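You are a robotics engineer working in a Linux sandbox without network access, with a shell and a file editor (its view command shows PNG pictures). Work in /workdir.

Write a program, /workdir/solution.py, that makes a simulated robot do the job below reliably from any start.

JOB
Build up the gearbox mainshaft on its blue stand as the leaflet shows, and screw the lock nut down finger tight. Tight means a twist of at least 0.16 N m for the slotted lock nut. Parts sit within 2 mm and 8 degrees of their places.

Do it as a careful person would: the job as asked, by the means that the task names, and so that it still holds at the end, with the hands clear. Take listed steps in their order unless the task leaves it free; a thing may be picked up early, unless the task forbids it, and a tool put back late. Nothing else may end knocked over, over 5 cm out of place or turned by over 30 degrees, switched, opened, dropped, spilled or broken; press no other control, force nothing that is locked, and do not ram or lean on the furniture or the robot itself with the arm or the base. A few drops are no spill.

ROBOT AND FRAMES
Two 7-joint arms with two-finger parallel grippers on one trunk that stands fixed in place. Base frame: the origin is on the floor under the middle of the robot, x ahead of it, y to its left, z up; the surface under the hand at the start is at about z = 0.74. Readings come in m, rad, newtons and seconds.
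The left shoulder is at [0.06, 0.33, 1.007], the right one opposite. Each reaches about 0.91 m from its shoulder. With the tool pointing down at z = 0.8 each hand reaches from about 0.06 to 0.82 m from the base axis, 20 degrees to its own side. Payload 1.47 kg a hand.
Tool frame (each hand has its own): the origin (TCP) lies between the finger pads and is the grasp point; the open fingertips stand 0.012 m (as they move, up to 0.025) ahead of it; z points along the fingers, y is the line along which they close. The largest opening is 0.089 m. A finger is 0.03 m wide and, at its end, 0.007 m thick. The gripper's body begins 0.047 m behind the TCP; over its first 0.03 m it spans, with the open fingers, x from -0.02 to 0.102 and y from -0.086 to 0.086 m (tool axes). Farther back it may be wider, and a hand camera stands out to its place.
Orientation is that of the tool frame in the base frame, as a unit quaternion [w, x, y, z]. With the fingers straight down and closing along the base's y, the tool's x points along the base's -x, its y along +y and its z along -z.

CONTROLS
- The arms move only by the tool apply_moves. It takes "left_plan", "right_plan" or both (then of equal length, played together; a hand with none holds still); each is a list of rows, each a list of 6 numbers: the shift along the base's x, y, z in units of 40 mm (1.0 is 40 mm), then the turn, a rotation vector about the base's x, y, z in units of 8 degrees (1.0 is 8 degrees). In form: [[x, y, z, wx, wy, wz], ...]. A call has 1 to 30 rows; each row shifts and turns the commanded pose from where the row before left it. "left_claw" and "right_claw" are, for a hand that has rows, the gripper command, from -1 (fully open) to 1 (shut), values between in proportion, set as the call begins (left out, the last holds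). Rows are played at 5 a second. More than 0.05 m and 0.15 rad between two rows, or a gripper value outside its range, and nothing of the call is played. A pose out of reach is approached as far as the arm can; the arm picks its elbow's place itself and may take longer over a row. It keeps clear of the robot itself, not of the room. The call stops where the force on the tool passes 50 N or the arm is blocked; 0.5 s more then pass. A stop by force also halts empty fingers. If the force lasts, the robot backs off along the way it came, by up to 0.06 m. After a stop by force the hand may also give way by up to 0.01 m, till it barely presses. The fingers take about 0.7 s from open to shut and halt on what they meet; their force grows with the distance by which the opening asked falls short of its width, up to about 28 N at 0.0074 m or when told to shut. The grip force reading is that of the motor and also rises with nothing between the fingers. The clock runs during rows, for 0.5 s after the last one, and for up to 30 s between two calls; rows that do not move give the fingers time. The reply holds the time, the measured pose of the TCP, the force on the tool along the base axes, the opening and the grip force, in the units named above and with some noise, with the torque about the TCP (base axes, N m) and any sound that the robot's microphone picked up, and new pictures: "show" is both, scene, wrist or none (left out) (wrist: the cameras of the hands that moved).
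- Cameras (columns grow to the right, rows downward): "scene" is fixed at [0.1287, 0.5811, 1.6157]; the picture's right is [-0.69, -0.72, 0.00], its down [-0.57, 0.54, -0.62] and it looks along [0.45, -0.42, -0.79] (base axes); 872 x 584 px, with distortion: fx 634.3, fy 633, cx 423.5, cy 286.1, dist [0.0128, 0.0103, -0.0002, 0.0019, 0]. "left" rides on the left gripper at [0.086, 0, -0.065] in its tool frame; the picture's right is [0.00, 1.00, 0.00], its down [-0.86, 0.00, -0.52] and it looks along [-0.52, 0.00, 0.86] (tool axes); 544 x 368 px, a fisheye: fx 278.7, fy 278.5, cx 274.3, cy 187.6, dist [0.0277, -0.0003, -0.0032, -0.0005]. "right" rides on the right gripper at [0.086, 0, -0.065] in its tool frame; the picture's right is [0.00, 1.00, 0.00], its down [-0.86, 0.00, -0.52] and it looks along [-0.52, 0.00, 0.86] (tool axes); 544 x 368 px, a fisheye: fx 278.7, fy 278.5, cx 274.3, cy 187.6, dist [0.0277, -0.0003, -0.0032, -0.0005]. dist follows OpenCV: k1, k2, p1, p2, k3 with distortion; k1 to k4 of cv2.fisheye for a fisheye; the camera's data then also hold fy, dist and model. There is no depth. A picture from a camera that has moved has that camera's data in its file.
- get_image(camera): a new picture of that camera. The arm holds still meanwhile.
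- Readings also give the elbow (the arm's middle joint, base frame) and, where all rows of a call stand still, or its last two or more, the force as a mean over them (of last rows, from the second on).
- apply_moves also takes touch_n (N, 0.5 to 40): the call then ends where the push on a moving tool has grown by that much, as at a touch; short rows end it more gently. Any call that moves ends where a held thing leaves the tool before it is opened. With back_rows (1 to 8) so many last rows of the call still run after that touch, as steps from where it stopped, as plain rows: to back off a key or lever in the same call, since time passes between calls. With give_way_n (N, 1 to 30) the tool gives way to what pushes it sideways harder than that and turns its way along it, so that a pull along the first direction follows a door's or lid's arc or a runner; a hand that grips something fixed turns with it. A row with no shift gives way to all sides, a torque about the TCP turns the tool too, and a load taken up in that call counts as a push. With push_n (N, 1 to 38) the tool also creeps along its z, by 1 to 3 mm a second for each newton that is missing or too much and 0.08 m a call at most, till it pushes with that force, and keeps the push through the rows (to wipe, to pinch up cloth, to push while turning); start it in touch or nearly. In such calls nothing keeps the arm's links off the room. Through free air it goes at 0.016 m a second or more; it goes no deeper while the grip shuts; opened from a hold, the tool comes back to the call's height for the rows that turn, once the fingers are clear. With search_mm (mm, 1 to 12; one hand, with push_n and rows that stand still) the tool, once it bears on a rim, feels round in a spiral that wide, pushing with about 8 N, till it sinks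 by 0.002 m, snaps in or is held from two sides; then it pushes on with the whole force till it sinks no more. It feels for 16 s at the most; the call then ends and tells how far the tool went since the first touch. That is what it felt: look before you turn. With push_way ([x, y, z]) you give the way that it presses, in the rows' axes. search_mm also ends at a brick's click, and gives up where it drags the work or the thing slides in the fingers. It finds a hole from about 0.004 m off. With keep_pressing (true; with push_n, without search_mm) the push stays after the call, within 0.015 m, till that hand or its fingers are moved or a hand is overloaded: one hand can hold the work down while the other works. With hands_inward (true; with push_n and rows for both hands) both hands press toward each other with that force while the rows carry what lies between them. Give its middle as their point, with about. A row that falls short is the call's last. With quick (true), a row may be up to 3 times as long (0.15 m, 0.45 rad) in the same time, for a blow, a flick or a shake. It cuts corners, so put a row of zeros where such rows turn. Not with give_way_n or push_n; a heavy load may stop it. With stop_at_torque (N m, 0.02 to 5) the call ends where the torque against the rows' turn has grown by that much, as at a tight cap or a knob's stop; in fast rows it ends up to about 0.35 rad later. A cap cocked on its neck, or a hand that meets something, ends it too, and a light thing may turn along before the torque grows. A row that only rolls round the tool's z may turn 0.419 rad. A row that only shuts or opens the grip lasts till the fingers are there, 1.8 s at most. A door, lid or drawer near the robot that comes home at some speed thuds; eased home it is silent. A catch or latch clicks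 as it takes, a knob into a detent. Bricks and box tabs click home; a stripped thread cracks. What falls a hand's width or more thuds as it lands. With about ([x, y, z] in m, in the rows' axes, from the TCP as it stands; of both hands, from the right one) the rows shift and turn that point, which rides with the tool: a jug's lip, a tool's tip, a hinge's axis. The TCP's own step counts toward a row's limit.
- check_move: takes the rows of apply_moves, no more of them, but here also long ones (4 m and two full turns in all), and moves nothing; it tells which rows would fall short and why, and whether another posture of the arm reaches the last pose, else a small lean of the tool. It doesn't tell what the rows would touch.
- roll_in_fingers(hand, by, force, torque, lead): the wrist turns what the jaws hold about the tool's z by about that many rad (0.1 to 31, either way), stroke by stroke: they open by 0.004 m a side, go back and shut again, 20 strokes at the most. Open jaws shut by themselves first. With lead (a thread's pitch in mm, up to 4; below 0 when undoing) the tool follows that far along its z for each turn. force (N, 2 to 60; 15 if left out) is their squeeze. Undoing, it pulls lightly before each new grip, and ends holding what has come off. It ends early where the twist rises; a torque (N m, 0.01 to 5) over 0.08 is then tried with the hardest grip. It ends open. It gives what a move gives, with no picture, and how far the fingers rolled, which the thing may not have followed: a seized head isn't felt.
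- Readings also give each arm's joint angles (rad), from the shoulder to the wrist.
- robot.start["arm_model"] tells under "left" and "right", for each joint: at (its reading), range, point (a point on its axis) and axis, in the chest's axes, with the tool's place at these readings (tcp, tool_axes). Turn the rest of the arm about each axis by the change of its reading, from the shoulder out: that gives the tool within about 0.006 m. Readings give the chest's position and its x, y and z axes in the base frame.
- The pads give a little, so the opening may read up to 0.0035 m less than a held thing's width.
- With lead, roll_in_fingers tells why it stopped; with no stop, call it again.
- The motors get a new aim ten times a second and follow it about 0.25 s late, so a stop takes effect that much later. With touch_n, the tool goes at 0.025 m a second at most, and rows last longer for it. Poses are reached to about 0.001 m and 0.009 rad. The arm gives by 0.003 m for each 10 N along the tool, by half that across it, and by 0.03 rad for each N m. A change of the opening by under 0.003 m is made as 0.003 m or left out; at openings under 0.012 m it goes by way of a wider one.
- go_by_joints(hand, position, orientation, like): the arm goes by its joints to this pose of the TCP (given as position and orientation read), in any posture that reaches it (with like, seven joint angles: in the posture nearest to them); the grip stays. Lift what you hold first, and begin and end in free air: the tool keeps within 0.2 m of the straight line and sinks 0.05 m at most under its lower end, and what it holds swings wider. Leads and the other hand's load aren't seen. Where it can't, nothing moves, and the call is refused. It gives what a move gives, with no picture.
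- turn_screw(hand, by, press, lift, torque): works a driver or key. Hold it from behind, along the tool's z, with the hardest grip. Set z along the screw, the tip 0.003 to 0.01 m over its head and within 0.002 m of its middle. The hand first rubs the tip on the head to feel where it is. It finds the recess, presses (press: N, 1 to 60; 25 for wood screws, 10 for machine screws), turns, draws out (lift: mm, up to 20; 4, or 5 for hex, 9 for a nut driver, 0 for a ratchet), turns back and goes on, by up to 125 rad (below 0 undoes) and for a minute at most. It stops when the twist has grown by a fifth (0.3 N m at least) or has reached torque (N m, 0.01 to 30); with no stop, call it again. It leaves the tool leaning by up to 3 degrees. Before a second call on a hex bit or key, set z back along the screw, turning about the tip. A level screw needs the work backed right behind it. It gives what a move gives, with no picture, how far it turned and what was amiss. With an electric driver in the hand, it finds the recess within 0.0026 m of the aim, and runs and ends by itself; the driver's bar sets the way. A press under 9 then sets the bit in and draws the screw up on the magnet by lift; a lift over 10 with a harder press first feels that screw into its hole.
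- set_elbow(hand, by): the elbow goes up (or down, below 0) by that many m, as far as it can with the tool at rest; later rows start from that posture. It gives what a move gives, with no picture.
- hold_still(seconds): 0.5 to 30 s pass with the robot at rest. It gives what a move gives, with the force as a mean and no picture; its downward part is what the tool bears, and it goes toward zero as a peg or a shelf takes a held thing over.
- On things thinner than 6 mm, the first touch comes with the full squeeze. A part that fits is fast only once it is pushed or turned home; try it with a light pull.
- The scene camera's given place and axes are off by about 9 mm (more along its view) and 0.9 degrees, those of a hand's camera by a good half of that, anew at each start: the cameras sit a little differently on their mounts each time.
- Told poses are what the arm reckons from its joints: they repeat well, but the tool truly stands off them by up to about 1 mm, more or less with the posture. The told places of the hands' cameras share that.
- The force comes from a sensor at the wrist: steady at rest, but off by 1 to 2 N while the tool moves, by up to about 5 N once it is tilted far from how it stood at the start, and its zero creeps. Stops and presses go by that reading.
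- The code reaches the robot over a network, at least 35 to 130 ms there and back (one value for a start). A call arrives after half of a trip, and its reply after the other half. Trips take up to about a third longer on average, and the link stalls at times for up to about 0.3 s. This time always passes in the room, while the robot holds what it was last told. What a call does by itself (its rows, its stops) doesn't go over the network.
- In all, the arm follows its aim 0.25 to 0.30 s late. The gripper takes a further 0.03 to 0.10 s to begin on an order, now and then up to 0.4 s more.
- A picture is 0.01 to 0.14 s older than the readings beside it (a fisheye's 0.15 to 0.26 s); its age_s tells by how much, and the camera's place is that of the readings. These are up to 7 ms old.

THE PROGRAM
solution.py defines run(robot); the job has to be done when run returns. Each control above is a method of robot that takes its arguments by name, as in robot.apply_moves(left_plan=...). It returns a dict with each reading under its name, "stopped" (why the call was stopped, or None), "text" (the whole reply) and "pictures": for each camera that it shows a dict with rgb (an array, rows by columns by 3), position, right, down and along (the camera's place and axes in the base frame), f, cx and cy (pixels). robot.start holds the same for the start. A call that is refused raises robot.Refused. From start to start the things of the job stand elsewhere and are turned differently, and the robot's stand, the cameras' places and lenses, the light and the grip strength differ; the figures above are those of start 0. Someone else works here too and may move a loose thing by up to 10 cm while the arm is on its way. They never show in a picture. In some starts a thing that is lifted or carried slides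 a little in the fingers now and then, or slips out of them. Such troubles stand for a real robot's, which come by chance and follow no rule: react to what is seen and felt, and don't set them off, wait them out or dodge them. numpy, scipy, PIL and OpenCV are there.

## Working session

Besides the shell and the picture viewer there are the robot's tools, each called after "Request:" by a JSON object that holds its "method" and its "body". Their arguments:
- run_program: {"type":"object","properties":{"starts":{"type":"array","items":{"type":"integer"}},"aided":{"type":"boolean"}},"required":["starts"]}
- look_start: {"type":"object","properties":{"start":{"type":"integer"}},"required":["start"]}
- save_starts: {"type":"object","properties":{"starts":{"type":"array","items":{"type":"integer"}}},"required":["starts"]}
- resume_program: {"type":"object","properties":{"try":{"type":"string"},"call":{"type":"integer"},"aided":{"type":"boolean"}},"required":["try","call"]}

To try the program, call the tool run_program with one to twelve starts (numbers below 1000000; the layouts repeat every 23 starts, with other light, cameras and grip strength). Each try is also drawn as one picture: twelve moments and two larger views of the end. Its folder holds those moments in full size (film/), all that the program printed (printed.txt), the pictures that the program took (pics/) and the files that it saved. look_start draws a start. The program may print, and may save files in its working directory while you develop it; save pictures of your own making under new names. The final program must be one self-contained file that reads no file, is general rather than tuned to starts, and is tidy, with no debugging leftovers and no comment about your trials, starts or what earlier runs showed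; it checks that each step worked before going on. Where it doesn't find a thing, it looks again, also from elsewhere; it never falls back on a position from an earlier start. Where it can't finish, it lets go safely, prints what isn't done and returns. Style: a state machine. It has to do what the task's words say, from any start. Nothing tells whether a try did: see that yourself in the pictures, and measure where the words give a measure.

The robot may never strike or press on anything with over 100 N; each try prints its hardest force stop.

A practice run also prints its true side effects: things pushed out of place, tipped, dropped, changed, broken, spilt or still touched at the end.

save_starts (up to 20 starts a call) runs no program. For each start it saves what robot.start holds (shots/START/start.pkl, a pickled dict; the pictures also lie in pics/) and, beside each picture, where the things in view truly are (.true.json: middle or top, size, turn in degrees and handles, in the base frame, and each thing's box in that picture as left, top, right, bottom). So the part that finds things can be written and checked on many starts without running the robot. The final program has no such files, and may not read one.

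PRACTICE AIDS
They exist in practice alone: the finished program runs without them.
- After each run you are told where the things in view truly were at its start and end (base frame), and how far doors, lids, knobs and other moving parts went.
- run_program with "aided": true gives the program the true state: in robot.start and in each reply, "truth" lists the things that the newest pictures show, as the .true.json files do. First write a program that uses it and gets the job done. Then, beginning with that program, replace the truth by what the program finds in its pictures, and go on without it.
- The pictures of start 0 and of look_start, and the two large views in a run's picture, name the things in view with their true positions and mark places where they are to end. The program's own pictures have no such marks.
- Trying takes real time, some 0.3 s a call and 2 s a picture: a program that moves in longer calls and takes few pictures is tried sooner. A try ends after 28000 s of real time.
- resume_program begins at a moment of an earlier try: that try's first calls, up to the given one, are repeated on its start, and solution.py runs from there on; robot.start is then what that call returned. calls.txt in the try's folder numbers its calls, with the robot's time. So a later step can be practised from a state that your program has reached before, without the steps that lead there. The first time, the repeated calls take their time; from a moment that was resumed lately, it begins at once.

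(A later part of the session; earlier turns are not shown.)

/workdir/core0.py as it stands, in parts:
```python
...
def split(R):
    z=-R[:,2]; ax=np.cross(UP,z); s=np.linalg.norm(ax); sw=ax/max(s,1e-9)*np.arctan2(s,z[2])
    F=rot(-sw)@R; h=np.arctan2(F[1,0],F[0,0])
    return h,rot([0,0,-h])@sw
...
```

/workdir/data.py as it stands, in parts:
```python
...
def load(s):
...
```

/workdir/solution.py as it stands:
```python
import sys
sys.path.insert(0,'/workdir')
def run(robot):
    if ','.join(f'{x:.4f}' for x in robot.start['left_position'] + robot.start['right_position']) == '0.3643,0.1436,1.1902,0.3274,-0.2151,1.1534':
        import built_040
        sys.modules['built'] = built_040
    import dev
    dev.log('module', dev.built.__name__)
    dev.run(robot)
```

Request:
{"method": "run_program", "body": {"starts": [309,222,302,304,220,224], "aided": true}}

```text
start 309: the program ran to its end; ended at 1242 s after 769 calls; force stops 0; side effects: none; picture: runs/042_start309/film.png
truly, at the start (base frame, m): bronze thrust washer middle [0.61, -0.115, 0.759], turned -98.0 degrees; large needle bearing middle [0.657, 0.086, 0.753], turned 95.0 degrees; large gear middle [0.846, 0.46, 0.753], turned 85.0 degrees; brass synchro ring middle [0.704, -0.037, 0.761], turned -98.0 degrees; splined hub middle [0.61, 0.285, 0.756], turned -176.0 degrees; grooved sleeve middle [0.617, 0.384, 0.758], turned -34.0 degrees; brass synchro ring middle [0.692, -0.126, 0.761], turned -98.0 degrees; small needle bearing middle [0.438, 0.117, 0.752], turned 99.0 degrees; medium gear middle [0.576, 0.166, 0.757], turned 75.0 degrees; black spacer middle [0.808, -0.164, 0.747], turned 159.0 degrees; small gear middle [0.434, 0.351, 0.749], turned 34.0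 degrees; ball bearing middle [0.773, 0.126, 0.746], turned 95.0 degrees; steel washer middle [0.476, -0.096, 0.759], turned -98.0 degrees; slotted lock nut middle [0.536, 0.432, 0.754], turned 15.0 degrees
truly, at the end (base frame, m): large gear middle [0.64, 0.177, 0.8], turned 24.0 degrees; grooved sleeve middle [0.64, 0.177, 0.821], turned -8.0 degrees; brass synchro ring middle [0.64, 0.178, 0.832], turned -104.0 degrees; medium gear middle [0.64, 0.177, 0.841], turned -40.0 degrees; black spacer middle [0.64, 0.177, 0.86], turned 27.0 degrees; small gear middle [0.64, 0.177, 0.877], turned 58.0 degrees; ball bearing middle [0.64, 0.177, 0.892], turned -32.0 degrees; steel washer middle [0.64, 0.177, 0.899], turned -40.0 degrees; slotted lock nut middle [0.64, 0.177, 0.907], turned -51.0 degrees
bronze thrust washer: -0.4 mm from its seat
large needle bearing: -0.9 mm from its seat
large gear: -0.5 mm from its seat
brass synchro ring: -0.7 mm from its seat
splined hub: -0.3 mm from its seat
grooved sleeve: -0.8 mm from its seat
brass synchro ring: -1.0 mm from its seat
small needle bearing: -0.7 mm from its seat
medium gear: -0.1 mm from its seat
black spacer: -0.3 mm from its seat
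small gear: -0.0 mm from its seat
ball bearing: +0.0 mm from its seat
steel washer: +0.0 mm from its seat
slotted lock nut: +9.8 mm from its seat
slotted lock nut: +0.7 mm from its seat
The mainshaft is built up and the lock nut is tight.

start 222: the program ran to its end; ended at 1160 s after 774 calls; force stops 0; side effects: none; picture: runs/042_start222/film.png
truly, at the start (base frame, m): bronze thrust washer middle [0.652, -0.161, 0.759], turned -90.0 degrees; large needle bearing middle [0.686, -0.254, 0.753], turned 9.0 degrees; large gear middle [0.732, 0.444, 0.753], turned -30.0 degrees; brass synchro ring middle [0.736, -0.071, 0.761], turned -90.0 degrees; splined hub middle [0.41, 0.072, 0.748], turned -47.0 degrees; grooved sleeve middle [0.624, 0.225, 0.758], turned 38.0 degrees; brass synchro ring middle [0.735, -0.161, 0.761], turned -90.0 degrees; small needle bearing middle [0.517, -0.272, 0.752], turned -171.0 degrees; medium gear middle [0.398, 0.175, 0.752], turned -2.0 degrees; black spacer middle [0.587, 0.136, 0.753], turned -157.0 degrees; small gear middle [0.477, 0.373, 0.755], turned -171.0 degrees; ball bearing middle [0.755, 0.115, 0.746], turned -3.0 degrees; steel washer middle [0.517, -0.159, 0.759], turned -90.0 degrees; slotted lock nut middle [0.53, 0.045, 0.746], turned -88.0 degrees
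truly, at the end (base frame, m): large gear middle [0.64, 0.078, 0.8], turned -93.0 degrees; grooved sleeve middle [0.64, 0.077, 0.821], turned 52.0 degrees; brass synchro ring middle [0.64, 0.077, 0.832], turned 166.0 degrees; medium gear middle [0.64, 0.077, 0.841], turned 26.0 degrees; black spacer middle [0.64, 0.077, 0.86], turned 138.0 degrees; small gear middle [0.64, 0.077, 0.877], turned 179.0 degrees; ball bearing middle [0.64, 0.077, 0.892], turned -1.0 degrees; steel washer middle [0.64, 0.077, 0.899], turned -92.0 degrees; slotted lock nut middle [0.64, 0.077, 0.907], turned -98.0 degrees
bronze thrust washer: -0.5 mm from its seat
large needle bearing: -0.4 mm from its seat
large gear: -0.2 mm from its seat
brass synchro ring: -0.9 mm from its seat
splined hub: -0.1 mm from its seat
grooved sleeve: it is not where it was seen
grooved sleeve: -0.5 mm from its seat
brass synchro ring: -0.3 mm from its seat
small needle bearing: -0.5 mm from its seat
medium gear: -0.3 mm from its seat
black spacer: -0.4 mm from its seat
small gear: -0.0 mm from its seat
ball bearing: +0.3 mm from its seat
steel washer: -0.1 mm from its seat
slotted lock nut: +9.8 mm from its seat
slotted lock nut: +0.8 mm from its seat
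The mainshaft is built up and the lock nut is tight.

start 302: the program ran to its end; ended at 1081 s after 686 calls; force stops 0; side effects: none; picture: runs/042_start302/film.png
truly, at the start (base frame, m): bronze thrust washer middle [0.66, -0.068, 0.759], turned -90.0 degrees; large needle bearing middle [0.416, 0.133, 0.753], turned 128.0 degrees; large gear middle [0.768, 0.474, 0.759], turned 97.0 degrees; brass synchro ring middle [0.743, 0.022, 0.761], turned -90.0 degrees; splined hub middle [0.491, 0.194, 0.748], turned 95.0 degrees; grooved sleeve middle [0.735, 0.204, 0.75], turned 113.0 degrees; brass synchro ring middle [0.743, -0.068, 0.761], turned -90.0 degrees; small needle bearing middle [0.552, 0.198, 0.752], turned 170.0 degrees; medium gear middle [0.587, 0.548, 0.752], turned 172.0 degrees; black spacer middle [0.702, -0.161, 0.747], turned -108.0 degrees; small gear middle [0.472, 0.268, 0.756], turned 150.0 degrees; ball bearing middle [0.585, -0.104, 0.754], turned -2.0 degrees; steel washer middle [0.525, -0.068, 0.759], turned -90.0 degrees; slotted lock nut middle [0.615, 0.348, 0.754], turned -170.0 degrees
truly, at the end (base frame, m): large gear middle [0.64, 0.177, 0.8], turned 46.0 degrees; grooved sleeve middle [0.64, 0.177, 0.821], turned 92.0 degrees; brass synchro ring middle [0.64, 0.177, 0.832], turned 152.0 degrees; medium gear middle [0.64, 0.177, 0.841], turned 99.0 degrees; black spacer middle [0.64, 0.177, 0.86], turned -127.0 degrees; small gear middle [0.64, 0.177, 0.877], turned -178.0 degrees; ball bearing middle [0.64, 0.177, 0.892], turned 32.0 degrees; steel washer middle [0.64, 0.177, 0.899], turned -44.0 degrees; slotted lock nut middle [0.64, 0.177, 0.907], turned -177.0 degrees; parts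 board middle [0.611, 0.374, 0.751], turned -89.0 degrees
bronze thrust washer: -0.1 mm from its seat
large needle bearing: -0.5 mm from its seat
large gear: -0.4 mm from its seat
brass synchro ring: -0.3 mm from its seat
splined hub: -0.3 mm from its seat
grooved sleeve: -0.5 mm from its seat
brass synchro ring: -0.6 mm from its seat
small needle bearing: -0.6 mm from its seat
medium gear: -0.5 mm from its seat
black spacer: -0.2 mm from its seat
small gear: -0.1 mm from its seat
ball bearing: +0.3 mm from its seat
steel washer: -0.2 mm from its seat
slotted lock nut: +9.7 mm from its seat
slotted lock nut: +0.6 mm from its seat
The mainshaft is built up and the lock nut is tight.

start 304: the program ran to its end; ended at 1217 s after 760 calls; force stops 0; side effects: none; picture: runs/042_start304/film.png
truly, at the start (base frame, m): bronze thrust washer middle [0.66, -0.168, 0.759], turned -90.0 degrees; large needle bearing middle [0.397, 0.101, 0.753], turned -140.0 degrees; large gear middle [0.742, 0.253, 0.761], turned 96.0 degrees; brass synchro ring middle [0.743, -0.078, 0.761], turned -90.0 degrees; splined hub middle [0.494, 0.062, 0.748], turned -11.0 degrees; grooved sleeve middle [0.746, 0.158, 0.755], turned 45.0 degrees; brass synchro ring middle [0.743, -0.168, 0.761], turned -90.0 degrees; small needle bearing middle [0.727, 0.032, 0.752], turned 159.0 degrees; medium gear middle [0.61, 0.437, 0.752], turned 169.0 degrees; black spacer middle [0.614, 0.004, 0.747], turned -116.0 degrees; small gear middle [0.412, 0.217, 0.749], turned -125.0 degrees; ball bearing middle [0.749, -0.272, 0.746], turned -47.0 degrees; steel washer middle [0.525, -0.168, 0.759], turned -90.0 degrees; slotted lock nut middle [0.653, 0.246, 0.754], turned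 33.0 degrees; yellow hose middle [0.558, -0.443, 0.743]
truly, at the end (base frame, m): large gear middle [0.64, 0.077, 0.8], turned 80.0 degrees; grooved sleeve middle [0.64, 0.077, 0.821], turned 28.0 degrees; brass synchro ring middle [0.64, 0.077, 0.832], turned 176.0 degrees; medium gear middle [0.64, 0.077, 0.841], turned 133.0 degrees; black spacer middle [0.64, 0.077, 0.86], turned 76.0 degrees; small gear middle [0.64, 0.077, 0.877], turned -58.0 degrees; ball bearing middle [0.64, 0.077, 0.892], turned -133.0 degrees; steel washer middle [0.64, 0.077, 0.899], turned -92.0 degrees; slotted lock nut middle [0.64, 0.077, 0.907], turned 21.0 degrees
bronze thrust washer: +0.1 mm from its seat
large needle bearing: -0.0 mm from its seat
large gear: -0.0 mm from its seat
brass synchro ring: -0.1 mm from its seat
splined hub: +0.0 mm from its seat
grooved sleeve: -0.3 mm from its seat
brass synchro ring: -0.1 mm from its seat
small needle bearing: -0.2 mm from its seat
medium gear: +0.0 mm from its seat
black spacer: +0.2 mm from its seat
small gear: +0.2 mm from its seat
ball bearing: +0.3 mm from its seat
steel washer: +0.1 mm from its seat
slotted lock nut: +10.0 mm from its seat
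slotted lock nut: +1.1 mm from its seat
The mainshaft is built up and the lock nut is tight.

start 220: the program ran to its end; ended at 1250 s after 799 calls; force stops 0; side effects: none; picture: runs/042_start220/film.png
truly, at the start (base frame, m): bronze thrust washer middle [0.564, -0.047, 0.759], turned -101.0 degrees; large needle bearing middle [0.481, 0.198, 0.753], turned 125.0 degrees; large gear middle [0.692, 0.469, 0.761], turned 123.0 degrees; brass synchro ring middle [0.663, 0.025, 0.761], turned -101.0 degrees; splined hub middle [0.417, 0.406, 0.748], turned -30.0 degrees; grooved sleeve middle [0.851, 0.492, 0.75], turned 169.0 degrees; brass synchro ring middle [0.646, -0.063, 0.761], turned -101.0 degrees; small needle bearing middle [0.713, 0.255, 0.754], turned 93.0 degrees; medium gear middle [0.536, 0.309, 0.756], turned -96.0 degrees; black spacer middle [0.385, -0.067, 0.752], turned -31.0 degrees; small gear middle [0.711, 0.603, 0.749], turned -52.0 degrees; ball bearing middle [0.501, 0.107, 0.754], turned 112.0 degrees; steel washer middle [0.432, -0.02, 0.759], turned -101.0 degrees; slotted lock nut middle [0.561, 0.542, 0.75], turned -8.0 degrees
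truly, at the end (base frame, m): large gear middle [0.64, 0.227, 0.8], turned 92.0 degrees; grooved sleeve middle [0.64, 0.227, 0.821], turned 109.0 degrees; brass synchro ring middle [0.64, 0.227, 0.832], turned -92.0 degrees; medium gear middle [0.64, 0.227, 0.841], turned -92.0 degrees; black spacer middle [0.64, 0.227, 0.86], turned 9.0 degrees; small gear middle [0.64, 0.227, 0.877], turned -118.0 degrees; ball bearing middle [0.64, 0.227, 0.892], turned 135.0 degrees; steel washer middle [0.64, 0.227, 0.899], turned -53.0 degrees; slotted lock nut middle [0.64, 0.227, 0.907], turned 161.0 degrees; parts board middle [0.635, 0.428, 0.751], turned -90.0 degrees
bronze thrust washer: -0.1 mm from its seat
large needle bearing: -0.6 mm from its seat
large gear: -0.2 mm from its seat
brass synchro ring: -0.5 mm from its seat
splined hub: +0.1 mm from its seat
grooved sleeve: -0.2 mm from its seat
brass synchro ring: -0.2 mm from its seat
small needle bearing: -0.3 mm from its seat
medium gear: the medium gear slipped out of the fingers
medium gear: -0.0 mm from its seat
black spacer: +0.0 mm from its seat
small gear: +0.3 mm from its seat
ball bearing: +0.3 mm from its seat
steel washer: +0.2 mm from its seat
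slotted lock nut: +10.0 mm from its seat
slotted lock nut: +0.9 mm from its seat
The mainshaft is built up and the lock nut is tight.

start 224: the program ran to its end; ended at 1765 s after 1136 calls; force stops 0; side effects: none; picture: runs/042_start224/film.png
truly, at the start (base frame, m): bronze thrust washer middle [0.66, -0.068, 0.759], turned -90.0 degrees; large needle bearing middle [0.508, 0.149, 0.753], turned 169.0 degrees; large gear middle [0.621, 0.564, 0.753], turned -18.0 degrees; brass synchro ring middle [0.743, 0.022, 0.761], turned -90.0 degrees; splined hub middle [0.427, 0.356, 0.748], turned -155.0 degrees; grooved sleeve middle [0.532, 0.374, 0.758], turned 43.0 degrees; brass synchro ring middle [0.743, -0.068, 0.761], turned -90.0 degrees; small needle bearing middle [0.567, 0.113, 0.752], turned -165.0 degrees; medium gear middle [0.756, 0.168, 0.752], turned 144.0 degrees; black spacer middle [0.713, -0.161, 0.747], turned -35.0 degrees; small gear middle [0.425, 0.159, 0.749], turned -66.0 degrees; ball bearing middle [0.653, 0.078, 0.752], turned 99.0 degrees; steel washer middle [0.525, -0.068, 0.759], turned -90.0 degrees; slotted lock nut middle [0.545, 0.235, 0.746], turned -17.0 degrees
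truly, at the end (base frame, m): large gear middle [0.64, 0.177, 0.8], turned -89.0 degrees; grooved sleeve middle [0.64, 0.177, 0.821], turned 30.0 degrees; brass synchro ring middle [0.64, 0.177, 0.832], turned 149.0 degrees; medium gear middle [0.64, 0.177, 0.841], turned 134.0 degrees; black spacer middle [0.64, 0.177, 0.86], turned -54.0 degrees; small gear middle [0.64, 0.177, 0.877], turned 2.0 degrees; ball bearing middle [0.64, 0.177, 0.892], turned -28.0 degrees; steel washer middle [0.64, 0.177, 0.899], turned -43.0 degrees; slotted lock nut middle [0.64, 0.177, 0.907], turned 4.0 degrees; parts board middle [0.635, 0.378, 0.751], turned -90.0 degrees
bronze thrust washer: -0.1 mm from its seat
large needle bearing: -0.6 mm from its seat
large gear: -0.5 mm from its seat
brass synchro ring: -0.6 mm from its seat
splined hub: the splined hub slipped out of the fingers
splined hub: -0.3 mm from its seat
grooved sleeve: -0.8 mm from its seat
brass synchro ring: -0.7 mm from its seat
small needle bearing: -0.6 mm from its seat
medium gear: -0.4 mm from its seat
black spacer: -0.2 mm from its seat
small gear: the small gear slipped out of the fingers
small gear: it has moved
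small gear: the small gear slipped out of the fingers
small gear: the small gear slipped out of the fingers
small gear: +0.1 mm from its seat
ball bearing: -0.0 mm from its seat
steel washer: +0.2 mm from its seat
slotted lock nut: +9.6 mm from its seat
slotted lock nut: +0.6 mm from its seat
The mainshaft is built up and the lock nut is tight.
```

```bash
cd /workdir && for d in runs/042_*; do echo "$d $(head -1 $d/log.txt) searches $(grep -c search_mm $d/log.txt) $(grep -h '^   tip' $d/log.txt | cut -c1-90)"; done; grep -n -B2 -A3 "left_claw': 1.0" runs/042_start222/log.txt | head -7 | cut -c1-220; python3 -c "
import pickle;s=pickle.load(open('shots/309/start.pkl','rb'));print(s['left_position'],s['right_position'])"; grep -n "^==\|^!!" runs/042_start224/log.txt | sed -n '/small gear/p' | cut -c1-120
```

```text
runs/042_start220 module built searches 0    tip [0.6399 0.2266 0.9165] heading -100.0 feel 0.00038437893527509814 []
runs/042_start222 module built searches 0    tip [0.6399 0.0761 0.9165] heading -100.0 feel -0.0001394357644332045 []
runs/042_start224 module built searches 0    tip [0.64   0.1779 0.9165] heading -100.0 feel 3.9923433677646614e-05 []
runs/042_start302 module built searches 0    tip [0.6394 0.1788 0.9165] heading -100.0 feel 0.00021740566458372523 []
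runs/042_start304 module built searches 0    tip [0.64   0.0774 0.9165] heading -100.0 feel 0.0005494425976528827 []
runs/042_start309 module built_040 searches 0    tip [0.6403 0.1767 0.9165] heading -100.0 feel 0.0004901395350891402 []
92-  #73 t=119.2 l apply_ {'touch_n': 8, 'd': [-0.1, -0.0, -5.9, 0.2, 0.3, -0.0], 'n': 2} -> p=[0.6443 0.0913 0.8081] w=0.0301 F=[-1.  -0.2  0. ] T=[-0.05 -0.03  0.1 ] stopped in row 2 (left hand): the force on the tool 
93-  #74 t=120.0 l apply_ {'d': [0.0, 0.0, 12.0, 0.0, 0.0, 0.0], 'n': 1} -> p=[0.6433 0.0913 0.8193] w=0.0301 F=[-0.7 -0.8 -0.7] T=[-0.04 -0.03  0.07] 
94:  #75 t=120.9 l apply_ {'left_claw': 1.0, 'd': [0.0, 0.0, 0.0, 0.0, 0.0, 0.0], 'n': 1} -> p=[0.6427 0.0917 0.8198] w=0.0257 F=[-4.9  0.3 -0.3] T=[-0.02 -0.39  0.46] 
95-  #76 t=122.3 l apply_ {'left_claw': 0.16666666666666663, 'd': [0.0, 0.0, 0.0, 0.0, 0.0, 0.0], 'n': 1} -> p=[0.6427 0.0917 0.8198] w=0.0372 F=[-0.8 -0.4 -0.8] T=[-0.09 -0.03  0.09] 
96-  #77 t=124.0 l apply_ {'d': [0.0, 0.0, 155.9, 0.0, 0.0, 0.0], 'n': 6} -> p=[0.6434 0.0906 0.9761] w=0.0372 F=[-0.9 -0.1 -1.4] T=[-0.18 -0.02  0.12] 
97-   tip [0.6399 0.0761 0.9165] heading -100.0 feel -0.0001394357644332045 []
--
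[0.3643, 0.1436, 1.1902] [0.3274, -0.2151, 1.1534]
725:== locate step 10 small gear attempts 0 t=833 cpu=72 real=888
736:== pick step 10 small gear attempts 0 t=843 cpu=72 real=895
753:== thread step 10 small gear attempts 0 t=860 cpu=73 real=908
757:!! thread: the small gear slipped out of the fingers
758:== recover step 10 small gear attempts 1 t=864 cpu=74 real=912
760:== survey step 10 small gear attempts 1 t=865 cpu=74 real=913
823:== locate step 10 small gear attempts 1 t=938 cpu=82 real=972
837:== pick step 10 small gear attempts 1 t=962 cpu=83 real=987
849:== recover step 10 small gear attempts 2 t=975 cpu=85 real=997
851:== survey step 10 small gear attempts 2 t=977 cpu=85 real=998
916:== locate step 10 small gear attempts 2 t=1054 cpu=95 real=1058
930:== pick step 10 small gear attempts 2 t=1079 cpu=96 real=1074
948:== thread step 10 small gear attempts 2 t=1102 cpu=98 real=1091
953:!! thread: the small gear slipped out of the fingers
954:== recover step 10 small gear attempts 3 t=1108 cpu=98 real=1098
956:== survey step 10 small gear attempts 3 t=1109 cpu=98 real=1099
1019:== locate step 10 small gear attempts 3 t=1180 cpu=108 real=1155
1029:== pick step 10 small gear attempts 3 t=1198 cpu=108 real=1165
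1043:== thread step 10 small gear attempts 3 t=1211 cpu=109 real=1174
1045:!! thread: the small gear slipped out of the fingers
1046:== recover step 10 small gear attempts 4 t=1213 cpu=109 real=1176
1048:== survey step 10 small gear attempts 4 t=1214 cpu=109 real=1177
1110:== locate step 10 small gear attempts 4 t=1282 cpu=117 real=1232
1121:== pick step 10 small gear attempts 4 t=1298 cpu=117 real=1243
1136:== thread step 10 small gear attempts 4 t=1313 cpu=118 real=1255
1155:== check step 10 small gear attempts 4 t=1334 cpu=119 real=1280
```

```bash
cd /workdir && python3 - <<'EOF'
rows=[l.split() for l in open('runs/040_start309/calls.txt')]
out=[];prev=0
for r in rows:
    n,t,name=int(r[0]),float(r[1]),r[3]
    c={'go_by_joints':'J','apply_moves':'m','hold_still':'h','get_image':'I','roll_in_fingers':'R'}[name]
    out.append((n,t,c,t-prev));prev=t
# compact: runs of equal calls
s='';i=0
while i<len(out):
    j=i
    while j<len(out) and out[j][2]==out[i][2]: j+=1
    c=out[i][2]
    if c=='m' and j-i>=8: s+=f'\n[{out[i][0]}@{out[i][1]:.0f}] m{j-i}: '+' '.join(f'{o[3]:.1f}' for o in out[i:j])+'\n'
    elif c!='h': s+=f'{c}{j-i if j-i>1 else ""} '
    i=j
print(s)
EOF
ls runs/ | tail -8; ls runs/040_start309/film
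```

```text
J3 m J5 I J I J I J2 I J2 I J2 I J2 I J2 I J I J4 I J I J I J I J2 I J m I m2 I m I 
[71@116] m8: 0.9 1.6 0.9 1.2 6.7 1.3 2.1 1.2
J2 I J I m J2 I m6 J5 m I 
[105@164] m11: 1.0 7.1 1.0 1.1 1.0 0.9 1.0 1.7 1.3 1.9 1.2
J4 I J3 I m J6 I m J m5 J7 m I 
[153@236] m23: 1.0 2.7 1.1 1.9 1.0 1.0 1.9 2.0 1.1 1.9 1.8 1.9 1.4 1.1 1.4 1.8 1.3 2.5 1.3 1.5 1.9 0.8 1.3
J7 I J I J I J2 I J2 I J2 I J2 I J2 I J I J4 I J I J I J I J2 I m J2 I m2 J6 I J I J I J2 I J2 I J2 I J2 I J2 I J I J3 I J I J I J I J2 I m J3 I m2 J7 I J I J I J2 I J2 I J2 I J2 I J2 I J I J4 I J I J I J I J2 I m J2 I m2 J6 I J I J I J2 I J2 I J2 I J2 I J2 I J I J3 I J I J I J I J2 I m J3 I J I m J4 
[436@716] m8: 0.9 1.2 1.2 6.7 1.3 1.3 1.6 1.3
J I J I m J2 I m J m5 J6 m I 
[471@764] m10: 1.0 6.7 1.1 1.2 0.9 1.2 2.0 1.3 1.6 1.2
J3 I J I m J4 I m J m4 J9 m I 
[514@828] m11: 0.9 5.9 1.1 1.0 1.5 0.8 1.1 1.4 1.4 1.8 1.3
J I J I m J I m J m4 J3 m I 
[547@874] m19: 1.0 0.9 0.8 0.9 5.1 1.2 1.8 1.1 1.0 2.1 1.6 0.9 0.8 0.9 1.3 2.1 1.3 1.8 1.2
J I J I m2 J5 I J I J I J2 I J2 I J2 I J2 I J2 I J I J3 I J I J I J I J2 I m J3 I J I m J I m J m4 J3 m I 
[653@1024] m16: 0.9 5.2 1.1 1.9 1.8 1.9 1.0 1.1 1.2 1.7 0.8 1.1 2.0 1.2 1.7 1.2
J3 I J I m J2 I m J m6 J4 m I 
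[697@1084] m14: 1.0 4.4 1.2 1.1 1.6 0.8 0.9 0.9 1.0 2.0 0.9 1.5 0.9 1.3
J3 I J2 I m J I m J m4 J5 m I 
[738@1136] m10: 0.9 4.7 1.0 1.3 1.5 1.0 2.4 1.2 1.5 1.4
J I J I m J6 I m5 J8 m I 
[779@1196] m21: 1.0 4.9 1.1 1.9 1.8 1.9 1.9 1.8 1.9 1.8 6.6 2.0 2.0 1.2 0.9 1.6 1.3 2.3 1.3 1.4 1.3
J3 I J3 I J3 m J3 m7 J4 
[828@1280] m8: 1.8 0.9 0.8 0.9 2.2 1.3 1.0 1.1
J2 m J I J I m J3 I m J m5 J8 m I 
[869@1335] m10: 0.9 4.2 1.5 1.2 1.5 1.0 2.1 1.3 1.2 1.5
J I J I m J I m J m4 J4 m I 
[902@1381] m14: 1.0 2.9 1.1 1.9 1.9 1.0 1.2 2.3 0.9 1.2 1.9 1.3 1.2 1.3
J2 I J4 I m J3 I m J m4 J9 m I 
[950@1449] m17: 1.0 0.9 1.7 1.1 2.0 1.8 1.9 1.9 1.9 2.1 1.8 1.9 2.0 1.8 1.5 1.0 0.9
J3 
[970@1481] m12: 1.3 1.1 1.6 1.2 1.8 1.9 2.4 1.3 1.8 2.0 1.8 1.6
J4 m7 J3 I J I m J2 I m J m4 J3 m I 
[1018@1543] m12: 1.0 2.1 0.9 1.4 1.1 0.9 1.6 1.1 2.2 1.3 1.0 1.5
J I J I m J I m J m6 J4 m I 
[1055@1591] m19: 1.0 0.8 0.9 1.8 1.1 1.9 1.4 1.2 1.1 1.0 1.5 0.8 0.8 0.9 1.0 1.6 1.2 0.9 1.0
J4 m2 R m2 R m2 R m2 R m2 J4 m6 J2 
040_start310
040_start311
042_start220
042_start222
042_start224
042_start302
042_start304
042_start309
00_0s.png
01_45s.png
02_108s.png
03_181s.png
04_252s.png
05_411s.png
06_620s.png
07_902s.png
08_1053s.png
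09_1295s.png
10_1512s.png
11_1819s.png
```

```bash
cd /workdir && cp built.py solution.py && rm -rf src_bak3 && cp -r src src_bak3 && python3 unused.py && python3 -c "import solution; print('ok')" && md5sum solution.py
```

```text
arg between_pads kind
arg between_pads axes
ok
8d61414bc8380fe42e3073a8bc320c0a  solution.py
```

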